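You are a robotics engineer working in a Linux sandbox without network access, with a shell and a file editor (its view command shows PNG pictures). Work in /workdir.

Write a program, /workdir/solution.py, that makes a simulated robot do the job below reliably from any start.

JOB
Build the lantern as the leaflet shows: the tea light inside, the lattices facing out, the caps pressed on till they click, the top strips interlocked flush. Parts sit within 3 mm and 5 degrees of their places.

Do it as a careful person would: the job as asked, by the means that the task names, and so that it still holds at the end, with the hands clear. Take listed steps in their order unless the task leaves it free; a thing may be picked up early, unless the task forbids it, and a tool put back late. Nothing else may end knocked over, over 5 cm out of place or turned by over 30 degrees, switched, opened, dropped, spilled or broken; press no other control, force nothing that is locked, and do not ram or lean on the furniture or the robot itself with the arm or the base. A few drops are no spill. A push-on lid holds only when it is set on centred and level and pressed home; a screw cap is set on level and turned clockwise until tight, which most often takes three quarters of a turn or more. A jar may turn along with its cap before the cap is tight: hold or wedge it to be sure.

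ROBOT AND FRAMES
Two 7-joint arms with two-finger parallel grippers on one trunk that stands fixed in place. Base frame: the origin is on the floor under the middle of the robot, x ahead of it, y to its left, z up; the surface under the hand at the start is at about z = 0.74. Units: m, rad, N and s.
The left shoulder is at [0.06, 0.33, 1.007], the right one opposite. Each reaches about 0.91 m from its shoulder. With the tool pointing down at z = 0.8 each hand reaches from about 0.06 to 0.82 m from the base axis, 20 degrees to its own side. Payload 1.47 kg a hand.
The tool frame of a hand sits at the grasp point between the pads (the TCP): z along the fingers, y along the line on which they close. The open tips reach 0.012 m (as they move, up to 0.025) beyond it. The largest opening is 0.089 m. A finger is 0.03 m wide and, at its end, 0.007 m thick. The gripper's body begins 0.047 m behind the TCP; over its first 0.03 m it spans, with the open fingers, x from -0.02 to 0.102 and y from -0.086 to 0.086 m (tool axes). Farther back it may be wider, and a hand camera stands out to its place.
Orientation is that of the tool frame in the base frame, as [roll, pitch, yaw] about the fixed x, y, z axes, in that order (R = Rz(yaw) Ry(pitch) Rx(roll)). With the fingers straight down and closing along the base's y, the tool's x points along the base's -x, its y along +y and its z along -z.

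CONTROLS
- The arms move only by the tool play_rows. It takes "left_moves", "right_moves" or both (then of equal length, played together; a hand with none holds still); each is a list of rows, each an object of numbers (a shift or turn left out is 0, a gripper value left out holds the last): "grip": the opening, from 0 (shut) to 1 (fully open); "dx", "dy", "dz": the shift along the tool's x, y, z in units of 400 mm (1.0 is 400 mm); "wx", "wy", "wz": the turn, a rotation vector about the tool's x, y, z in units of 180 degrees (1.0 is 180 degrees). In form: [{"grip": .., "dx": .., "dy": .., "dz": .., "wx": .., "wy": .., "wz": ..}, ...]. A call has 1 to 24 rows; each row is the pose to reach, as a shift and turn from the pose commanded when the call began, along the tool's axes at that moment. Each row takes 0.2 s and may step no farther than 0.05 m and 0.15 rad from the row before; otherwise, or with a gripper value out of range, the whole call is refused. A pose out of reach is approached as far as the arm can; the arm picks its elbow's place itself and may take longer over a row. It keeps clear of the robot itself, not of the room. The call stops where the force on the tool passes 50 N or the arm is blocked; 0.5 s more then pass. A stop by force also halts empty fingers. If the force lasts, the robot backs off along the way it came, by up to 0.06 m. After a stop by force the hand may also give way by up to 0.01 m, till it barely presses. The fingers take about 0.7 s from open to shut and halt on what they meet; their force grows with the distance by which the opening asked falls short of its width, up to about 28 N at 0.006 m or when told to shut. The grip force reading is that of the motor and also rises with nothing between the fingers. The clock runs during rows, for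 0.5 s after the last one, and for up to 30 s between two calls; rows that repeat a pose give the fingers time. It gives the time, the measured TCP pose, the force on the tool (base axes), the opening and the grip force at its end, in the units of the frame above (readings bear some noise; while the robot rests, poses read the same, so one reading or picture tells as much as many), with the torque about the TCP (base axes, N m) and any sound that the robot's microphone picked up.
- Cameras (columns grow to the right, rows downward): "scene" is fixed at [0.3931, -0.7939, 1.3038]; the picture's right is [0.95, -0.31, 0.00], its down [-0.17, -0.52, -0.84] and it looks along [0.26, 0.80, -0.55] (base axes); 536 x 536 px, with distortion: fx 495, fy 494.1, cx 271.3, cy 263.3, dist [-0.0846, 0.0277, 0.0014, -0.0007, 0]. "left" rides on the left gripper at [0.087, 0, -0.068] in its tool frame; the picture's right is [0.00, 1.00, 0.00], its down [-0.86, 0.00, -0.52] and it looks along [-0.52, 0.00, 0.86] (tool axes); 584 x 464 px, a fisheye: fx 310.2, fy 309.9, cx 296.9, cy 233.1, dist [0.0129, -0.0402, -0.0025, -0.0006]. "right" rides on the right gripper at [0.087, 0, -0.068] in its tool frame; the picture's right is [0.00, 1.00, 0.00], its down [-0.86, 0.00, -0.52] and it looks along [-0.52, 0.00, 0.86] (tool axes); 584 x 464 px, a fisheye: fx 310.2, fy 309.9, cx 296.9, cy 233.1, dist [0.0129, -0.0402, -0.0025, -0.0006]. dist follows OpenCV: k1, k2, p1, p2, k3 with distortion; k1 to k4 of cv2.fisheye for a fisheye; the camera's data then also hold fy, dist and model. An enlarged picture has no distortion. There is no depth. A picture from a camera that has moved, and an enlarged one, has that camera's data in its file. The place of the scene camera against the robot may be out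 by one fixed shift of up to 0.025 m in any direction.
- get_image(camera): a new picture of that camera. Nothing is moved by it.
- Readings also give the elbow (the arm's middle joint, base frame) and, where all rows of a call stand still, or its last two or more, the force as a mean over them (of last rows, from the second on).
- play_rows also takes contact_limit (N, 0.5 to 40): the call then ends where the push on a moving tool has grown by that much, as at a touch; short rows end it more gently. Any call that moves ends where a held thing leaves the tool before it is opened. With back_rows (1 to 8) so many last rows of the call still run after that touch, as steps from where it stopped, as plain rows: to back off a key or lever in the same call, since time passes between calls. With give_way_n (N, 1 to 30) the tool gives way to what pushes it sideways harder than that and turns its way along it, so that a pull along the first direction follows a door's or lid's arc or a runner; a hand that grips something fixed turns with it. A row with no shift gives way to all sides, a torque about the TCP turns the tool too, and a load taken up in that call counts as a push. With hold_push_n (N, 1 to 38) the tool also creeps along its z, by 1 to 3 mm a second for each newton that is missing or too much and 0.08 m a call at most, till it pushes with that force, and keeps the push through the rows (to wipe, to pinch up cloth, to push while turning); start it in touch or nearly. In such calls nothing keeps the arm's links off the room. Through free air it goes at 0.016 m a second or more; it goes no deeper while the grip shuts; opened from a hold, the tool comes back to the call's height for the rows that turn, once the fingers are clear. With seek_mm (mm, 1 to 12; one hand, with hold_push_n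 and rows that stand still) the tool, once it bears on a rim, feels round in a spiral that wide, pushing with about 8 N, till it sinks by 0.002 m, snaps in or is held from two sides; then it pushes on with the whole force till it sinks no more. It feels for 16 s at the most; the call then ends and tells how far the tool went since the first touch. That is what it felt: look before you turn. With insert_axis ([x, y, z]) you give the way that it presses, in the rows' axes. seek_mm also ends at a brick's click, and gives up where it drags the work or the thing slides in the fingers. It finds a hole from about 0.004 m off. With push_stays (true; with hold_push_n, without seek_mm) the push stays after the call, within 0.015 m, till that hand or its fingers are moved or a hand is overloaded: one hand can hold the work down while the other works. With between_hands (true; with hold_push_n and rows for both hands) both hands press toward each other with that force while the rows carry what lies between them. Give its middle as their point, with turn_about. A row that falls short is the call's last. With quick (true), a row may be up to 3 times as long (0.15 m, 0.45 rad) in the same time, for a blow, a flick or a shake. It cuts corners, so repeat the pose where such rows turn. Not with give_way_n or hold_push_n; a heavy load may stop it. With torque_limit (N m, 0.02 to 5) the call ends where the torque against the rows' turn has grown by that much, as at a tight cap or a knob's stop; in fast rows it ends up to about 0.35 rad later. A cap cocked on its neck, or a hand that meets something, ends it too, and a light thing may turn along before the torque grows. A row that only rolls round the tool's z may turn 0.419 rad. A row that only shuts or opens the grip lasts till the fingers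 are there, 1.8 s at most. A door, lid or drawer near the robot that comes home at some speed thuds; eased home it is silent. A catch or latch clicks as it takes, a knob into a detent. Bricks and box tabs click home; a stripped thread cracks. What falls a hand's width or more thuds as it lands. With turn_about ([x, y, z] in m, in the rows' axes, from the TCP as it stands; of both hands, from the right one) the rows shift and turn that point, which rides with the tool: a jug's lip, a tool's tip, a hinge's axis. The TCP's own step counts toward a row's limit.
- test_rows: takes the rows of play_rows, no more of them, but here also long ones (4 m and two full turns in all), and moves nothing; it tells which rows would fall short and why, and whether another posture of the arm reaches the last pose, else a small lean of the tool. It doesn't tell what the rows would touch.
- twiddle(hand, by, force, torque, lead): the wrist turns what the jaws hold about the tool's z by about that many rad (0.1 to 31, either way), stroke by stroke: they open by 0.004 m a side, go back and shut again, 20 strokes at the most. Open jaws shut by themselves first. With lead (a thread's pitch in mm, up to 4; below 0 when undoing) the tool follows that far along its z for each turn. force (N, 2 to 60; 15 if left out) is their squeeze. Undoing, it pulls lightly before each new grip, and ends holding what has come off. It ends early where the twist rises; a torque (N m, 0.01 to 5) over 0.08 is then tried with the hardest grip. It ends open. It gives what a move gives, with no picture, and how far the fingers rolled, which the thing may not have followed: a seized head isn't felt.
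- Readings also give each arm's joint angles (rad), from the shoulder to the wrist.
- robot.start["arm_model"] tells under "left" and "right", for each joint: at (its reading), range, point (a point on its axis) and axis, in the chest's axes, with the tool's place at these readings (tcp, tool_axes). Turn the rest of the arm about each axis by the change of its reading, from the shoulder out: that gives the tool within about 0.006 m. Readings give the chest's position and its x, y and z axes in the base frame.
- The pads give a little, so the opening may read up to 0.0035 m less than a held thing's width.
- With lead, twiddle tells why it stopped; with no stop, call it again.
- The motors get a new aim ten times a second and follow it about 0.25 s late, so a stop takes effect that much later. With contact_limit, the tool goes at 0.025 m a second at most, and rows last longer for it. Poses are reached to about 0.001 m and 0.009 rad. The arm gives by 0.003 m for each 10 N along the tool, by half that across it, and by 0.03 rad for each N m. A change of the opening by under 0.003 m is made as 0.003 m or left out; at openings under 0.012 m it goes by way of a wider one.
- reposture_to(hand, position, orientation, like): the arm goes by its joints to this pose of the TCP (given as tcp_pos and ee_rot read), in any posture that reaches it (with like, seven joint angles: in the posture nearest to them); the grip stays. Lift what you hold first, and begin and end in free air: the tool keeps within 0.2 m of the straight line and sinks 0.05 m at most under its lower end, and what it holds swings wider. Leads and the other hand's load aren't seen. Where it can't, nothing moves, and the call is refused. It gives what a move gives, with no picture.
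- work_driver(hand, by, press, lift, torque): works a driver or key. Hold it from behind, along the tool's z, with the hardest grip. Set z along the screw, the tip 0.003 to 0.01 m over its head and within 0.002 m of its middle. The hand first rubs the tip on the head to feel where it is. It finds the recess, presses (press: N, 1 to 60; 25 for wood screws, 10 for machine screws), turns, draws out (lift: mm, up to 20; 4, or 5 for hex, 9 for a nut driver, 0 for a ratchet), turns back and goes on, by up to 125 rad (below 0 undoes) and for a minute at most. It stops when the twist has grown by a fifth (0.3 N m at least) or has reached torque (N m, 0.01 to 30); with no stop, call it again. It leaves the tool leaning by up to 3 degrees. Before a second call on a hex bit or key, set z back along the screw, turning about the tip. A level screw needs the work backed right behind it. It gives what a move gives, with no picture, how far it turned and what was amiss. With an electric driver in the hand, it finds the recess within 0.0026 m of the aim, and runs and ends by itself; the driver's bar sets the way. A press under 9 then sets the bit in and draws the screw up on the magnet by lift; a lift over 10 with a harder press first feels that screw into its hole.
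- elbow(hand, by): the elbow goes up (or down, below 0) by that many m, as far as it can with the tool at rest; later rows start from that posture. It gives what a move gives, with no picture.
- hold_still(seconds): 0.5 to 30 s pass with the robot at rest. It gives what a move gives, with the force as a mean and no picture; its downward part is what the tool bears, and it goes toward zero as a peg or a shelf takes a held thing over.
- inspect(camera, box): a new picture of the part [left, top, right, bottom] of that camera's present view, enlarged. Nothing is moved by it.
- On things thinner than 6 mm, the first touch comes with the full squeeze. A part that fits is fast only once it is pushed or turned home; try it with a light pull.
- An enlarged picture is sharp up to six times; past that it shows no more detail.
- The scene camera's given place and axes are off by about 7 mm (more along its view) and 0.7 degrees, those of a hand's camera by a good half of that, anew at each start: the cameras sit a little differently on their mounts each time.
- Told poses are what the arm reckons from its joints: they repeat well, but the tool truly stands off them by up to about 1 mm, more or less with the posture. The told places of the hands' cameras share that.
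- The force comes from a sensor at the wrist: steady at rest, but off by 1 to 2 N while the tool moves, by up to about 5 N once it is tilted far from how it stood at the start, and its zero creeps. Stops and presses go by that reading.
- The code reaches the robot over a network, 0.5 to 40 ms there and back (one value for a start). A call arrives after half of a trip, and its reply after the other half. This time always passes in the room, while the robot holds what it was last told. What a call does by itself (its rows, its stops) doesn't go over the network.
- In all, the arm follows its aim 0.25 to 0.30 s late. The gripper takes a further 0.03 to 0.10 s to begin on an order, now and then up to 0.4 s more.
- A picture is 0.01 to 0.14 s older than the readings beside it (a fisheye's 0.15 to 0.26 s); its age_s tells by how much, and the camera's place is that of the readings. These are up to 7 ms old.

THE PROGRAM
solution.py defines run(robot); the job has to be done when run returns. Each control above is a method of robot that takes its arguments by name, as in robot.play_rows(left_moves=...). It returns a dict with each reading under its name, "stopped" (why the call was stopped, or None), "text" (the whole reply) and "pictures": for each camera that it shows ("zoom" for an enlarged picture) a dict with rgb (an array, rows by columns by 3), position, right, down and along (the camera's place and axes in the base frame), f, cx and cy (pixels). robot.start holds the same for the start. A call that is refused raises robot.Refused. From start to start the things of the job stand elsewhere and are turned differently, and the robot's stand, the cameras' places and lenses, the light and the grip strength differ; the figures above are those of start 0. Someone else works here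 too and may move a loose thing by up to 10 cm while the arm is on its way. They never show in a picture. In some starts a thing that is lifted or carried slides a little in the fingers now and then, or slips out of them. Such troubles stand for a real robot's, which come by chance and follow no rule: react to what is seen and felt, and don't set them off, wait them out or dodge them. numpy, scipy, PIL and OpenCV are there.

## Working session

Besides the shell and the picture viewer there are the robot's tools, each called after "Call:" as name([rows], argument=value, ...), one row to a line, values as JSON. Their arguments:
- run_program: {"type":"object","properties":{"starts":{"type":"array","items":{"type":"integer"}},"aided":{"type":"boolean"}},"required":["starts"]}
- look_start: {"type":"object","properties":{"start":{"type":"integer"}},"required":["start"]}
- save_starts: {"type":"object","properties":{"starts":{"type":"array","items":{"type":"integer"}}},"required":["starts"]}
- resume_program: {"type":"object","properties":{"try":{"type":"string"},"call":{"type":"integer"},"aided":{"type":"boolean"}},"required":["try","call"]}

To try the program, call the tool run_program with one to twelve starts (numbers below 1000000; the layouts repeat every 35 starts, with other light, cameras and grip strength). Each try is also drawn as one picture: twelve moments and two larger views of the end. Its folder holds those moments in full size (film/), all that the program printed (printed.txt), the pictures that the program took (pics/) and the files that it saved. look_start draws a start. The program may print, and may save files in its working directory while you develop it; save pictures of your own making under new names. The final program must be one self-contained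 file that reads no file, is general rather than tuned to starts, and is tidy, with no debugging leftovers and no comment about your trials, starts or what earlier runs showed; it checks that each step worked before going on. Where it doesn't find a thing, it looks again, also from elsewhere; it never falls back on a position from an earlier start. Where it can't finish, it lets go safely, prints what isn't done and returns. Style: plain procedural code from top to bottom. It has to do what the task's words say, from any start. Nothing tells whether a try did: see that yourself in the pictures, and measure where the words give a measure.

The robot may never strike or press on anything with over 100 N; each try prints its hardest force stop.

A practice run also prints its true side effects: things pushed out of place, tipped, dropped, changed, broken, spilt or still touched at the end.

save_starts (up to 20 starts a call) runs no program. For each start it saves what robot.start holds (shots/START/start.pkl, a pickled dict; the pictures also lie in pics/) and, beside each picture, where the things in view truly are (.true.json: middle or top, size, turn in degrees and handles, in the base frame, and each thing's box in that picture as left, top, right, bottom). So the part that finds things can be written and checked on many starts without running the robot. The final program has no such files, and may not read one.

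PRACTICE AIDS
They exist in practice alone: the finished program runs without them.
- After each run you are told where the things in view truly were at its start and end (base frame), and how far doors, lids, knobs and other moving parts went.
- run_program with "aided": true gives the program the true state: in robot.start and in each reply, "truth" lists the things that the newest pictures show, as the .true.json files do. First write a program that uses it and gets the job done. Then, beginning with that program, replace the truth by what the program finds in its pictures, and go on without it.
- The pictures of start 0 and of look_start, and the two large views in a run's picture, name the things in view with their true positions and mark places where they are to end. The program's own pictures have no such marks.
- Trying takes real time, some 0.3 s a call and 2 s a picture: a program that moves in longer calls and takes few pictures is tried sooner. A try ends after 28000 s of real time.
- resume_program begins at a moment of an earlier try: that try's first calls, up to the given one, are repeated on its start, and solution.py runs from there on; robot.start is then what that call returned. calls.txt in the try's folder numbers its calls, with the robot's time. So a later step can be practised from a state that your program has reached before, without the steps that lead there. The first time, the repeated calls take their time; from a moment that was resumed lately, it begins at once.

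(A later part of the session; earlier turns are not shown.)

```bash
cd /workdir; ls; ls src tmp runs; wc -l src/*.py; cat tmp/build.sh
```

```text
pics
runs
shots
solution.py
src
start0
tmp
runs:
002_start1
004_start0
005_start0
006_start0
007_start0
007_start19
007_start23
007_start28
008_start0
008_start11
008_start13
008_start2
008_start21
008_start26
008_start28
008_start3
008_start34
008_start4
008_start5
008_start7
009_start2
009_start3
009_start7
010_start35
011_start3
012_start3

src:
a_geom.py
b_shapes.py
c_fit.py
d_arm.py
e_map.py
f_find.py
g_move.py
h_look.py
i_plan.py
j_work.py

tmp:
a.txt
b.txt
base.py
build.sh
cal008.pkl
dev.py
m.png
m0.png
m2.png
m3.png
metro.py
mont.py
t1.py
t10.py
t11.py
t12.py
t2.py
t3.py
t4.py
t5.py
t6.py
t7.py
t8.py
t9.py
tools.py
worlds.pkl
x_log.py
x_main.py
x_small.py
x_survey.py
x_trace.py
   67 src/a_geom.py
  140 src/b_shapes.py
  167 src/c_fit.py
   93 src/d_arm.py
   71 src/e_map.py
  105 src/f_find.py
  136 src/g_move.py
  163 src/h_look.py
  119 src/i_plan.py
  351 src/j_work.py
 1412 total
#!/bin/bash
# usage: build.sh [extra files appended]
cd /workdir; cat src/*.py "$@" > solution.py; python3 -c "import ast;ast.parse(open('solution.py').read())"
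```

```bash
cd /workdir; cat src/a_geom.py src/b_shapes.py src/c_fit.py
```

```text
import itertools

import cv2
import numpy as np
from scipy import ndimage
from scipy.optimize import least_squares
from scipy.spatial.transform import Rotation

MM = 0.001
DEG = np.pi / 180
UP = np.array([0.0, 0.0, 1.0])


# ---------------------------------------------------------------- poses (4 x 4 matrices)

def pose(position=(0, 0, 0), rotation=None):
    T = np.eye(4)
    T[:3, 3] = position
    if rotation is not None:
        T[:3, :3] = rotation
    return T


def turn(vector):
    return Rotation.from_rotvec(vector).as_matrix()


def level(x, y, z, yaw=0.0):
    return pose((x, y, z), turn(UP * yaw))


def inverse(T):
    return pose(-T[:3, :3].T @ T[:3, 3], T[:3, :3].T)


def apply(T, points):
    return np.asarray(points) @ T[:3, :3].T + T[:3, 3]


def shifted(T, shift):
    moved = np.array(T)
    moved[..., :3, 3] += shift
    return moved


def from_vector(v):
    return pose(v[:3], turn(v[3:]))


def to_vector(T):
    return np.r_[T[:3, 3], Rotation.from_matrix(T[:3, :3]).as_rotvec()]


def yaw_of(T):
    return np.arctan2(T[1, 0] - T[0, 1], T[0, 0] + T[1, 1])


def wrap(angle, period=2 * np.pi):
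    return (angle + period / 2) % period - period / 2


def unit(v):
    return v / (np.linalg.norm(v, axis=-1, keepdims=True) + 1e-12)


def dot(a, b):
    return (a * b).sum(-1)


# ---------------------------------------------------------------- the kit's parts
# A shape has sample points on its edges (to match with pictures) and boxes (its solid).
# Its origin is the middle of the face that it rests on, with z up. Drawings are in mm.

def outline(half_x, half_y, corner=0.0, at=(0, 0)):
    """A rectangle, anticlockwise, with its corners cut."""
    x, y, c = half_x, half_y, corner
    points = [(x, y), (-x, y), (-x, -y), (x, -y)]
    if c:
        points = [(x, y - c), (x - c, y), (c - x, y), (-x, y - c), (-x, c - y), (c - x, -y), (x - c, -y), (x, c - y)]
    return np.array(points, float) + at


def circle(radius, at=(0, 0)):
    a = np.arange(32) * np.pi / 16
    return radius * np.c_[np.cos(a), np.sin(a)] + at


def loft(rings, rounding=0.0, hole=False, rims=(True, True), sides=True):
    """Convex edges (start, end, two face normals, rounding) of a solid or hole through (outline, z) rings."""
    P = np.array([np.c_[ring, np.full(len(ring), z)] for ring, z in rings])
    if hole:
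        P = P[:, ::-1]
    Q = np.roll(P, -1, axis=1)
    walls = unit(np.cross(Q[:-1] - P[:-1] + Q[1:] - P[1:], P[1:] - P[:-1]))
    lid = np.broadcast_to(UP, P[:1].shape)
    faces = np.concatenate([-lid, walls, lid])
    edges = []
    for k in range(len(P)):
        if (k > 0 or rims[0]) and (k < len(P) - 1 or rims[1]):
            edges += zip(P[k], Q[k], faces[k + 1], faces[k])
        if sides and k < len(P) - 1:
            edges += zip(P[k], P[k + 1], np.roll(walls[k], 1, axis=0), walls[k])
    return [(a, b, m, n, rounding) for a, b, m, n in edges if np.cross(m, n) @ (b - a) > 1e-6]


def prism(ring, low, high, rounding=0.0, **how):
    return loft([(ring, low), (ring, high)], rounding, **how)


def lathe(profile, **how):
    return loft([(circle(radius), z) for radius, z in profile], **how)


def box(x0, x1, y0, y1, z0, z1):
    """A box as its pose and half sizes."""
    low, high = np.array([x0, y0, z0]) * MM, np.array([x1, y1, z1]) * MM
    return pose((low + high) / 2), np.abs(high - low) / 2


def round_boxes(radius, low, high):
    """Boxes that fill an upright cylinder from inside."""
    T, half = box(-0.92 * radius, 0.92 * radius, -0.38 * radius, 0.38 * radius, low, high)
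    return [(level(0, 0, 0, k * np.pi / 4) @ T, half) for k in range(4)]


def placed(T, boxes, grow=0.0):
    return [(T @ B, half + grow) for B, half in boxes]


def shape(edges, boxes, spacing, axes=np.eye(3)):
    rows = []
    for a, b, m, n, rounding in edges:
        length = np.linalg.norm(b - a)
        count = max(1, int(length / spacing))
        for f in (np.arange(count) + 0.5) / count:
            rows.append((axes @ (a + f * (b - a)) * MM, axes @ (b - a) / length, axes @ m, axes @ n,
                         rounding * MM, length / count / spacing))
    names = ("points", "tangents", "normals_a", "normals_b", "rounding", "weights")
    return dict(zip(names, map(np.array, zip(*rows))), boxes=boxes)


CORNERS = [(55, 55), (-55, 55), (-55, -55), (55, -55)]


def base_shape():
    edges = prism(outline(74, 74, 3), 0, 22, 1.0)
    edges += prism(circle(20), 16, 22, hole=True, rims=(False, True), sides=False)
    for at in CORNERS:
        edges += prism(outline(7.4, 7.4, at=at), 6, 22, 0.7, hole=True, rims=(False, True))
    return shape(edges, [box(-74, 74, -74, 74, 0, 22)], 2.5)


def light_shape():
    edges = lathe([(19, 0), (19, 17.5), (17.5, 19)])
    edges += lathe([(3, 19), (4.5, 26), (3.5, 33), (0.5, 40)], rims=(False, False))
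    return shape(edges, round_boxes(19, 0, 19) + round_boxes(4, 19, 38), 2.0)


def post_shape():
    """It rests on its shoulder; the grooves face +x and +y."""
    g, d = 3.7, 6
    section = np.array([(11, -11), (11, -g), (d, -g), (d, g), (11, g), (11, 11), (g, 11), (g, d), (-g, d),
                        (-g, 11), (-11, 11), (-11, -11)], float)
    edges = prism(section, 0, 125, 0.6) + prism(outline(7, 7), -13, 0, 0.8, rims=(True, False))
    edges += lathe([(5, 125), (5, 148), (3, 150)], rims=(False, True))
    boxes = [box(-11, d, -11, d, 0, 125), box(d, 11, -11, -g, 0, 125), box(-11, -g, d, 11, 0, 125),
             box(g, 11, g, 11, 0, 125), box(-7, 7, -7, 7, -13, 0)]
    return shape(edges, boxes + round_boxes(5, 125, 150), 2.5)


def panel_shape():
    """Its lattice faces -y."""
    return shape(prism(outline(48.5, 3, 0.9), 0, 124, 0.8), [box(-48.5, 48.5, -3, 3, 0, 124)], 2.5)


def frame_shape():
    side = [(42, -42)]
    for y in (-21, 21):
        side += [(42, y - 4.4), (56.5, y - 4.4), (56.5, y + 4.4), (42, y + 4.4)]
    inner = np.concatenate([np.array(side, float) @ turn(UP * k * np.pi / 2)[:2, :2].T for k in range(4)])
    edges = prism(outline(70, 70, 3), 0, 14, 0.8) + prism(inner, 6, 14, 0.8, hole=True, rims=(False, True))
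    edges += prism(outline(42, 42), 0, 6, 0.8, hole=True, rims=(True, False))
    for at in CORNERS:
        edges += prism(circle(5.7, at), 0, 14, hole=True, rims=(False, True), sides=False)
    boxes = []
    for k in range(4):
        boxes += placed(level(0, 0, 0, k * np.pi / 2), [box(42, 70, -70, 70, 0, 14)])
    return shape(edges, boxes, 2.5)


def cap_shape():
    edges = lathe([(10, 0), (10, 11.5), (9.6, 13.6), (8.6, 15.5), (7, 17), (5, 18.2), (2.6, 18.9), (0.3, 19.2)], rims=(True, False))
    return shape(edges, round_boxes(10, 0, 14) + round_boxes(6, 14, 18), 1.5)


def strip_shape(notches_up):
    side = [(56, -8), (56, 8)]
    for x in (21, -21):
        side += [(x + 4.3, 8), (x + 4.3, 0), (x - 4.3, 0), (x - 4.3, 8)]
    side = np.array(side + [(-56, 8), (-56, -8)], float) * (1 if notches_up else -1) + (0, 8)
    kept = (0, 8) if notches_up else (8, 16)
    boxes = [box(-56, 56, -4, 4, *kept)] + [box(a, b, -4, 4, 0, 16) for a, b in ((-56, -25.3), (-16.7, 16.7), (25.3, 56))]
    return shape(prism(side, -4, 4, 1.0), boxes, 2.0, turn((np.pi / 2, 0, 0)))


SHAPES = {"base": base_shape(), "light": light_shape(), "post": post_shape(), "panel": panel_shape(),
          "frame": frame_shape(), "cap": cap_shape(), "lower strip": strip_shape(True), "upper strip": strip_shape(False)}


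# ---------------------------------------------------------------- fitting a shape to a picture

def told_camera(picture):
    axes = np.c_[picture["right"], picture["down"], picture["along"]]
    return pose(picture["position"], Rotation.from_matrix(axes).as_matrix())


def pixels(picture, local):
    """Where points, given in the camera's axes, show in the picture."""
    x, y, z = local[..., 0], local[..., 1], local[..., 2]
    if picture.get("model") == "fisheye":
        radius = np.hypot(x, y) + 1e-9
        angle = np.minimum(np.arctan2(radius, z), 1.2)
        scale = angle * (1 + sum(k * angle ** (2 * i + 2) for i, k in enumerate(picture["dist"]))) / radius
    else:
        scale = 1 / np.maximum(z, 1e-3)
    return np.stack([picture["cx"] + picture["f"] * x * scale,
                     picture["cy"] + picture.get("fy", picture["f"]) * y * scale], axis=-1)


def project(picture, points):
    return pixels(picture, apply(inverse(picture["camera"]), points))


def inside(picture, uv, border=3):
    rows, columns = picture["rgb"].shape[:2]
    return (uv[..., 0] > border) & (uv[..., 0] < columns - border) & (uv[..., 1] > border) & (uv[..., 1] < rows - border)


def hidden(eye, points, boxes):
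    """Which of the points lie behind one of the boxes, seen from the eye."""
    result = np.zeros(len(points), bool)
    for T, half in boxes:
        origin = (eye - T[:3, 3]) @ T[:3, :3]
        rays = (points - eye) @ T[:3, :3] + 1e-12
        a, b = (-half - origin) / rays, (half - origin) / rays
        enter, leave = np.minimum(a, b).max(axis=1), np.maximum(a, b).min(axis=1)
        result |= (enter < leave) & (enter < 1) & (leave > 0)
    return result


def visible_edges(picture, form, T, screens):
    """The shape's edge points that show in the picture: places (own axes), pixel normals and weights."""
    eye = apply(inverse(T), picture["camera"][:3, 3])
    a, b, tangents, rounding = form["normals_a"], form["normals_b"], form["tangents"], form["rounding"][:, None]
    sight = unit(eye - form["points"])
    facing_a, facing_b, bend = (a * sight).sum(1), (b * sight).sum(1), (a * b).sum(1)
    contour = (facing_a > 0) != (facing_b > 0)
    crease = (facing_a > 0) & (facing_b > 0) & (bend < 0.6)
    across = np.cross(tangents, sight)
    outward = unit(across) * np.sign((across * (a + b)).sum(1))[:, None]
    points = form["points"] + rounding * (np.where(contour[:, None], outward, unit(a + b)) - (a + b) / (1 + bend[:, None]))
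    keep = np.flatnonzero((contour | crease) & (np.linalg.norm(across, axis=1) > 0.15))
    keep = keep[inside(picture, project(picture, apply(T, points[keep])))]
    keep = keep[~hidden(eye, points[keep], placed(np.eye(4), form["boxes"], -0.75 * MM) + placed(inverse(T), screens))]
    along = project(picture, apply(T, points[keep] + tangents[keep] * MM)) - project(picture, apply(T, points[keep]))
    weights = form["weights"] * np.linalg.norm(across, axis=1) * np.where(contour, 1.0, 0.6)
    return points[keep], unit(along[:, ::-1] * (1, -1)), weights[keep]


def edge_strength(gradient, brightness):
    contrast = gradient / (brightness + 25)
    return contrast ** 2 / (contrast ** 2 + 0.035 ** 2)


def edge_maps(picture):
    """How strong an edge runs through each pixel, for eight directions, blurred widely and narrowly."""
    if "edge_maps" not in picture:
        image = cv2.GaussianBlur(picture["rgb"].astype(np.float32), (0, 0), 1.1)
        gx, gy = cv2.Sobel(image, -1, 1, 0, scale=1 / 8), cv2.Sobel(image, -1, 0, 1, scale=1 / 8)
        xx, xy, yy = (gx * gx).mean(2), (gx * gy).mean(2), (gy * gy).mean(2)
        strength = edge_strength(np.sqrt(xx + yy) / 1.5, image.mean(2))
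        maps = []
        for angle in np.arange(8) * np.pi / 8:
            c, s = float(np.cos(angle)), float(np.sin(angle))
            maps.append(strength * ((c * c * xx + 2 * c * s * xy + s * s * yy) / (xx + yy + 1e-6)) ** 4)
        picture["edge_maps"] = [np.array([cv2.GaussianBlur(m, (0, 0), blur) for m in maps]) for blur in (3.5, 1.2)]
    return picture["edge_maps"]


def edge_slopes(picture, points, normals, pivot):
    """By how many pixels each edge point moves along its normal for a unit shift or turn in the axes of pivot."""
    local = apply(inverse(pivot), points)
    uv = project(picture, points)
    return np.array([dot(project(picture, apply(pivot @ from_vector(d), local)) - uv, normals) for d in np.eye(6) * 1e-5]).T / 1e-5


def telling(slopes, weights, spread):
    """Weights (their sum is 1) that give the few edges which alone fix some direction their due."""
    scaled = slopes * spread * np.sqrt(weights)[:, None] / 8
    leverage = dot(scaled @ np.linalg.inv(scaled.T @ scaled + np.eye(6)), scaled)
    return (weights / weights.sum() + leverage / leverage.sum()) / 2


def search_pose(picture, form, T, pivot, spread, screens):
    """The best match among many poses round T; spread is their deviation in the axes of pivot."""
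    points, normals, weights = visible_edges(picture, form, T, screens)
    if len(points) < 8:
        return T
    weights = telling(edge_slopes(picture, apply(T, points), normals, pivot), weights, spread)
    some, counts = np.unique(np.searchsorted(np.cumsum(weights), (np.arange(260) + 0.5) / 260), return_counts=True)
    points = apply(inverse(pivot) @ T, points[some])
    directions = np.round(np.arctan2(normals[some, 1], normals[some, 0]) * 8 / np.pi).astype(int) % 8
    to_camera = inverse(picture["camera"]) @ pivot

    def best(draws, maps, count):
        moves = draws * spread
        moved = points @ Rotation.from_rotvec(moves[:, 3:]).as_matrix().transpose(0, 2, 1) + moves[:, None, :3]
        uv = pixels(picture, apply(to_camera, moved))
        at = np.clip(np.round(uv).astype(int), 0, np.array(maps.shape[:0:-1]) - 1)
        scores = (maps[directions, at[..., 1], at[..., 0]] * inside(picture, uv)) @ counts
        return draws[np.argsort(-scores * (1 - 0.005 * dot(draws, draws)))[:count]]

    random = np.random.default_rng(0)
    wide, narrow = edge_maps(picture)
    draws = best(random.normal(size=(5000, 6)) * random.uniform(0.3, 1.3, (5000, 1)), wide, 60)
    for scale, maps, count in ((0.3, wide, 40), (0.15, narrow, 25), (0.06, narrow, 10), (0.03, narrow, 1)):
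        draws = best(np.r_[draws, np.repeat(draws, 30, axis=0) + scale * random.normal(size=(30 * len(draws), 6))], maps, count)
    return pivot @ from_vector(draws[0] * spread) @ inverse(pivot) @ T


def edge_peaks(picture, uv, normals):
    """The edges that cross each point's normal: their offsets in pixels and their strengths."""
    steps = np.arange(-8, 8.1, 0.5)
    image = cv2.GaussianBlur(picture["rgb"].astype(np.float32), (0, 0), 0.7)
    profile = 0
    for side in (-2, -1, 0, 1, 2):
        at = (uv + side * normals[:, ::-1] * (1, -1))[:, None] + steps[:, None] * normals[:, None]
        profile += cv2.remap(image, at.astype(np.float32), None, cv2.INTER_CUBIC, borderMode=cv2.BORDER_REPLICATE) / 5
    slope = np.sqrt(((profile[:, 3:] - profile[:, :-3]) ** 2).mean(2)) / 1.5
    before, here, after = slope[:, :-2], slope[:, 1:-1], slope[:, 2:]
    peak = (here > before) & (here >= after)
    offsets = steps[2:-3] + 0.25 + peak * 0.25 * (after - before) / (2 * here - before - after + 1e-9)
    strengths = edge_strength(here, profile[:, 2:-3].mean(2)) * peak
    return offsets, strengths * np.sqrt(here / (here.max(axis=1, keepdims=True) + 1e-9))


def edges_found(picture, points, normals):
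    """For each edge point, how surely the picture shows an edge there (0 to 1)."""
    offsets, strengths = edge_peaks(picture, project(picture, points), normals)
    return np.minimum((strengths * (abs(offsets) < 1.6)).max(axis=1) / 0.4, 1)


def fit_shape(picture, form, guess, spread, screens=(), pivot=None, search=True):
    """Move a shape onto its edges in the picture. Returns its pose and the share of its edges that were found.
    spread: how far off the guess may be, in mm and degrees, in its own axes or those of pivot."""
    pivot = guess if pivot is None else pivot
    spread = np.array(spread) * ([MM] * 3 + [DEG] * 3)
    T = search_pose(picture, form, guess, pivot, spread, screens) if search else guess
    for widths in ((2.5, 2.0, 1.6, 1.3), (1.6, 1.3, 1.0, 1.0), (1.0, 0.9, 0.8, 0.8)):
        points, normals, weights = visible_edges(picture, form, T, screens)
        if len(points) < 8:
            return T, 0.0
        slopes = edge_slopes(picture, apply(T, points), normals, pivot)
        offsets, strengths = edge_peaks(picture, project(picture, apply(T, points)), normals)
        so_far, step = to_vector(inverse(pivot) @ T @ inverse(guess) @ pivot), np.zeros(6)
        for width in widths:
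            pull = strengths * np.exp(-0.5 * ((offsets - (slopes @ step)[:, None]) / width) ** 2)
            total = pull.sum(1)
            trust = weights * total / (total + 0.15) / (2.0 * width) ** 2
            aims = (pull * offsets).sum(1) / (total + 1e-9)
            step = np.linalg.solve(slopes.T @ (slopes * trust[:, None]) + np.diag(spread ** -2),
                                   slopes.T @ (trust * aims) - so_far / spread ** 2)
        T = pivot @ from_vector(step) @ inverse(pivot) @ T
    return T, edges_found(picture, apply(T, points), normals) @ telling(slopes, weights, spread)
```

```bash
cd /workdir; cat src/d_arm.py src/e_map.py src/f_find.py
```

```text
# ---------------------------------------------------------------- the arms

HANDS = ("left", "right")
DOWN = np.diag([-1.0, 1.0, -1.0])
FULL_OPENING = 0.0888
UPPER_ARM, FOREARM, FOREARM_BEND, WRIST_OFFSET, WRIST_TO_TCP = 0.2977, 0.351, 0.2225, 0.0763, 0.2467

# What is known of the robot and the table; filled in by begin() and kept up to date as the work goes on.
cell = {}


class Trouble(Exception):
    """A step did not work out."""


def call(name, **arguments):
    reply = getattr(cell["robot"], name)(**arguments)
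    if "left_tcp_pos" in reply:
        cell["reading"] = reply
    return reply


def tool(hand):
    reading = cell["reading"]
    return pose(reading[hand + "_tcp_pos"], Rotation.from_euler("xyz", reading[hand + "_ee_rot"]).as_matrix())


def opening(hand):
    return cell["reading"][hand + "_width"]


def aim(position, yaw, lean=(0.0, 0.0)):
    """A tool pose: fingers down, turned by yaw, then leant so that they point along lean (rad) as well."""
    return pose(position, turn((lean[1], -lean[0], 0)) @ turn(UP * yaw) @ DOWN)


def yaw_and_lean(hand, T):
    """The reverse of aim(). The yaw is counted so that the wrist's stop is never crossed between two poses."""
    fingers = T[:3, 2]
    lean = unit(fingers[:2]) * np.arccos(np.clip(-fingers[2], -1, 1))
    yaw = yaw_of(turn((-lean[1], lean[0], 0)) @ T[:3, :3] @ DOWN)
    out = T[:3, 3] - WRIST_TO_TCP * fingers - cell["shoulder"][hand]
    bearing = np.arctan2(out[1], out[0])
    return bearing + (yaw - bearing) % (2 * np.pi), lean


def wrist_places(hand, poses):
    """For tool poses: the middle of the wrist, and the way from there to the tool's axis."""
    fingers = poses[..., :3, 2]
    out = poses[..., :3, 3] - WRIST_TO_TCP * fingers - cell["shoulder"][hand]
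    across = unit(out - dot(out, fingers)[..., None] * fingers)
    return cell["shoulder"][hand] + out - WRIST_OFFSET * across, across


def ease(hand, poses):
    """How far the arm is from its limits at these tool poses: below 0 is too near them, 1 or more is comfortable."""
    wrist, across = wrist_places(hand, poses)
    out = wrist - cell["shoulder"][hand]
    stretch = np.linalg.norm(out, axis=-1)
    at_wrist = np.arccos(np.clip((FOREARM ** 2 + stretch ** 2 - UPPER_ARM ** 2) / (2 * FOREARM * stretch), -1, 1))
    slope = np.arctan2(dot(out, across), dot(out, poses[..., :3, 2])) - at_wrist
    roll_room = np.arccos(np.clip(-dot(poses[..., :3, 0], across), -1, 1))
    return np.min([(0.642 - stretch) / 0.06, (stretch - 0.2) / 0.06, (slope - FOREARM_BEND - 0.15) / 0.4,
                   (roll_room - 0.75) / 0.5, (wrist[..., 0] - 0.17) / 0.06], axis=0)


def between(hand, start, end, step=0.04, swing=0.12):
    """Poses from start (left out) to end, in steps of at most that length and turn."""
    (yaw0, lean0), (yaw1, lean1) = yaw_and_lean(hand, start), yaw_and_lean(hand, end)
    shift = end[:3, 3] - start[:3, 3]
    count = max(1, int(np.ceil(max(np.linalg.norm(shift) / step, (abs(yaw1 - yaw0) + np.linalg.norm(lean1 - lean0)) / swing))))
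    return [aim(start[:3, 3] + f * shift, yaw0 + f * (yaw1 - yaw0), lean0 + f * (lean1 - lean0))
            for f in np.arange(1, count + 1) / count]


def play(hand, poses, width=None, **options):
    """Send the tool through the poses and keep track of its commanded pose. Returns why it was stopped, or None."""
    for first in range(0, len(poses), 24):
        chunk, start = poses[first:first + 24], cell["command"][hand]
        steps = [to_vector(inverse(start) @ T) / ([0.4] * 3 + [np.pi] * 3) for T in chunk]
        rows = [dict(zip(("dx", "dy", "dz", "wx", "wy", "wz"), step.tolist())) for step in steps]
        if width is not None:
            rows[0]["grip"] = float(np.clip(width / FULL_OPENING, 0, 1))
        stopped = call("play_rows", **{hand + "_moves": rows}, **options)["stopped"]
        cell["command"][hand] = chunk[-1]
        if stopped:
            way = unit(chunk[-1][:3, 3] - start[:3, 3])
            on_line = shifted(start, way * dot(tool(hand)[:3, 3] - start[:3, 3], way))
            cell["command"][hand] = on_line if options else tool(hand)
            return stopped
    return None


# ---------------------------------------------------------------- the table, seen from above

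MAP_CORNER, MAP_STEP, MAP_SIZE = np.array([0.2, -0.75]), 2 * MM, (450, 800)


def map_points(z, every=1):
    """The places of the map's cells; rows go along x, columns along y."""
    cells = np.moveaxis(np.mgrid[:MAP_SIZE[0]:every, :MAP_SIZE[1]:every], 0, -1)
    return np.dstack([MAP_CORNER + cells * MAP_STEP, np.full(cells.shape[:2], z)])


def tints(picture):
    """Per pixel: how much redder it is than the green table top, and how surely it shows that top (above 0: it does)."""
    if "tints" not in picture:
        image = cv2.GaussianBlur(picture["rgb"].astype(np.float32), (0, 0), 0.8)
        logs = np.log(image + 8)
        red, blue = logs[..., 0] - logs[..., 1], logs[..., 2] - logs[..., 1]
        lit = image[..., 1] > 36
        green = lit & (red < -0.04) & (blue < -0.03) & (red + blue < -0.15)
        if green.any():
            red, blue = red - np.median(red[green]), blue - np.median(blue[green])
        bare = np.minimum(0.065 - 0.5 * (red + blue), 0.19 - red)
        picture["tints"] = np.dstack([red, np.where(lit, bare, -0.05)]).astype(np.float32)
    return picture["tints"]


def from_above(picture, image, points, outside):
    uv = project(picture, points).astype(np.float32)
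    return cv2.remap(image, uv, None, cv2.INTER_LINEAR, borderMode=cv2.BORDER_CONSTANT, borderValue=(outside,) * 3)


def calibrate(pictures, table):
    """Find how a hand's camera really sits on its mount, and the table's height: they are right
    when the mottle of the table top agrees between all the pictures."""
    count = len(pictures)
    prior = np.zeros((6 * count + 1,) * 2)
    prior[:-1, :-1] = (np.kron(np.ones((count, count)), np.diag([4 * MM] * 3 + [0.007] * 3) ** 2)
                       + np.kron(np.eye(count), np.diag([0.3 * MM] * 3 + [0.001] * 3) ** 2))
    prior[-1, -1] = (10 * MM) ** 2
    state = np.zeros(6 * count + 1)
    for blur in (3.0, 3.0, 2.0, 2.0, 1.2, 1.2, 1.0, 1.0):
        points = map_points(table + state[-1], 2)
        mottles, weights = [], []
        for k, picture in enumerate(pictures):
            picture["camera"] = told_camera(picture) @ from_vector(state[6 * k:6 * k + 6])
            red, bare = np.moveaxis(from_above(picture, cv2.GaussianBlur(tints(picture), (0, 0), 1), points, -1), -1, 0)
            steep = unit(picture["camera"][:3, 3] - points)[..., 2] > 0.55
            good = ndimage.binary_erosion((bare > 0.015) & steep, iterations=2).astype(float)
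            fine, coarse = (ndimage.gaussian_filter(red * good, s) / (ndimage.gaussian_filter(good, s) + 1e-6) for s in (blur, 3 * blur))
            mottles.append(fine - coarse)
            weights.append(ndimage.binary_erosion(good, iterations=int(2 * blur) + 1))
        mottles, weights = np.array(mottles), np.array(weights, float)
        shares = weights / np.maximum(weights.sum(0), 1)
        slope_x, slope_y = ((shares * g).sum(0) for g in np.gradient(mottles, 2 * MAP_STEP, axis=(1, 2)))
        errors = (mottles - (shares * mottles).sum(0)) * weights
        normal, gradient, mean = np.zeros_like(prior), np.zeros_like(state), np.zeros((*slope_x.shape, len(state)), np.float32)
        for k, picture in enumerate(pictures):
            rays, axes = points - picture["camera"][:3, 3], picture["camera"][:3, :3]
            slope = np.dstack([slope_x, slope_y, -(slope_x * rays[..., 0] + slope_y * rays[..., 1]) / rays[..., 2]])
            change = np.dstack([-slope @ axes, -np.cross(rays, slope) @ axes, slope[..., 2]]) * weights[k][..., None]
            own = np.r_[6 * k:6 * k + 6, len(state) - 1]
            normal[np.ix_(own, own)] += np.tensordot(change, change, ((0, 1), (0, 1)))
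            gradient[own] += np.tensordot(errors[k], change, 2)
            mean[..., own] += change * np.sqrt(shares[k])[..., None]
        mean = mean.reshape(-1, len(state)).astype(float)
        variance = 10 * blur ** 2 * (errors ** 2).sum() / weights.sum()
        state -= np.linalg.solve((normal - mean.T @ mean) / variance + np.linalg.inv(prior),
                                 gradient / variance + np.linalg.solve(prior, state))
    return from_vector(state[:-1].reshape(count, 6).mean(0)), table + state[-1]


# Footprints in mm: half length, half width (None if round) and half the opening.
FOOTPRINTS = {"leaflet": (96, 211, 0), "panel rack": (113, 62, 0), "post rack": (122, 23, 0), "base": (74, 74, 0),
              "frame": (70, 70, 42), "light": (19, None, 0), "lower strip": (56, 4, 0), "cap": (10, None, 0)}


def occupancy(pictures, z):
    """A map at that height: 1 where no picture shows bare table through the cell, -1 where one does."""
    points = map_points(z)
    bare = np.max([from_above(picture, tints(picture)[..., 1], points, -1) for picture in pictures], axis=0)
    return np.clip((0.022 - bare) / 0.02, -1, 1).astype(np.float32)


def table_area(occupied):
    """The cells of the green top."""
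    labels, _ = ndimage.label(ndimage.binary_opening(occupied < 0, iterations=2))
    largest = labels == np.argmax(np.bincount(labels.ravel())[1:]) + 1
    hull = cv2.convexHull(cv2.findNonZero(largest.astype(np.uint8)))
    return ndimage.binary_erosion(cv2.fillConvexPoly(np.zeros(MAP_SIZE, np.uint8), hull, 1), border_value=1)


def outside_by(footprint, x, y):
    """How far points lie outside a footprint (half length, half width or None if round, half opening), in mm."""
    length, width, hole = footprint
    distance = np.hypot(x, y) - length if width is None else np.maximum(abs(x) - length, abs(y) - width)
    return np.maximum(distance, hole - np.maximum(abs(x), abs(y))) if hole else distance


def footprint_cells(footprint, T, margin):
    local = apply(inverse(T), map_points(T[2, 3])) / MM
    return outside_by(footprint, local[..., 0], local[..., 1]) < margin


def match_footprint(occupied, footprint):
    """The best place for a footprint in the map: its score (1 at most) and its pose on the table."""
    reach = int((np.hypot(footprint[0], footprint[1] or 0) + 10) * MM / MAP_STEP)
    x, y = np.mgrid[-reach:reach + 1, -reach:reach + 1] * MAP_STEP / MM
    period = np.pi / 2 if footprint[0] == footprint[1] else np.pi

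    def best_at(yaw):
        distance = outside_by(footprint, x * np.cos(yaw) + y * np.sin(yaw), y * np.cos(yaw) - x * np.sin(yaw))
        solid, rim = np.clip(-distance / 2, 0, 1), np.clip(np.minimum(distance, 9 - distance) / 2, 0, 1)
        scores = cv2.filter2D(occupied, -1, (solid / solid.sum() - rim / rim.sum()) / 2, borderType=cv2.BORDER_CONSTANT)
        at = np.unravel_index(np.argmax(scores), scores.shape)
        return scores[at], yaw, at

    score, yaw, at = best_at(0.0)
    if footprint[1] is not None:
        score, yaw, at = max(best_at(a) for a in np.arange(0, period, 3 * DEG))
        score, yaw, at = max(best_at(yaw + a * DEG) for a in (-1.5, -0.75, 0, 0.75, 1.5))
    return score, level(*(MAP_CORNER + np.array(at) * MAP_STEP), cell["table"], wrap(yaw, period))


def take_footprint(occupied, name, least):
    """Find one such thing in the map and strike it out there. Returns its pose, or None."""
    score, T = match_footprint(occupied, FOOTPRINTS[name])
    if score < least:
        return None
    occupied[footprint_cells(FOOTPRINTS[name], T, 4) & (occupied > -0.5)] = 0
    return T


def take_strangers(occupied, pictures):
    """Boxes round the broad things that are left in the map, as high as the pictures allow them to be."""
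    labels, count = ndimage.label(ndimage.binary_opening(occupied > 0, np.ones((11, 11))))
    boxes = []
    for cells in (labels == k + 1 for k in range(count)):
        if cells.sum() * (MAP_STEP / MM) ** 2 < 2500:
            continue
        cells = ndimage.binary_dilation(cells, np.ones((3, 3)), iterations=15, mask=occupied > 0)
        points, height = map_points(cell["table"])[cells][::7], 0.02
        while height < 0.3 and np.mean(np.max([from_above(picture, tints(picture)[..., 1], (points + UP * height)[None], -1)
                                               for picture in pictures], axis=0) < 0.02) > 0.04:
            height += 0.02
        middle, size, angle = cv2.minAreaRect(points[:, :2].astype(np.float32))
        boxes.append((level(*middle, cell["table"] + height / 2, angle * DEG), np.r_[np.array(size) / 2 + 0.01, height / 2]))
        occupied[ndimage.binary_dilation(cells, iterations=2)] = 0
    return boxes


def leaflet_boxes(T):
    """The leaflet leans back from the front edge of its footprint."""
    sheet = T @ pose((-0.095, 0, 0), turn((0, 30 * DEG, 0)))
    return placed(sheet, [box(-4, 60, -212, 212, 0, 300)]) + placed(T, [box(-20, 97, -212, 212, 0, 120)])


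def find_things(pictures):
    """Find the kit's parts, its racks and whatever else stands on the table."""
    occupied = occupancy(pictures, cell["table"] + 7 * MM)
    cell["area"] = table_area(occupied)
    occupied *= cell["area"]
    found = {name: take_footprint(occupied, name, 0.55) for name in ("leaflet", "panel rack", "base", "frame", "post rack")}
    fixtures, parts = take_strangers(occupied, pictures), []
    if found["leaflet"] is not None:
        fixtures += leaflet_boxes(found["leaflet"])
    for kind, pitch, height, yaw in (("post", 65, 17, 0.0), ("panel", 60, 4, -np.pi / 2)):
        if found[kind + " rack"] is not None:
            length, width, _ = FOOTPRINTS[kind + " rack"]
            fixtures += placed(found[kind + " rack"], [box(-length, length, -width, width, 0, 17)])
            parts += [(kind, found[kind + " rack"] @ level((k - 1.5) * pitch * MM, 0, height * MM, yaw)) for k in range(4)]
    parts += [(kind, found[kind]) for kind in ("base", "frame")]
    for kind, count in (("light", 1), ("lower strip", 4), ("cap", 4)):
        parts += [(kind, take_footprint(occupied, kind, 0.62)) for _ in range(count)]
    return [dict(kind=kind, pose=T) for kind, T in parts if T is not None], fixtures
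```

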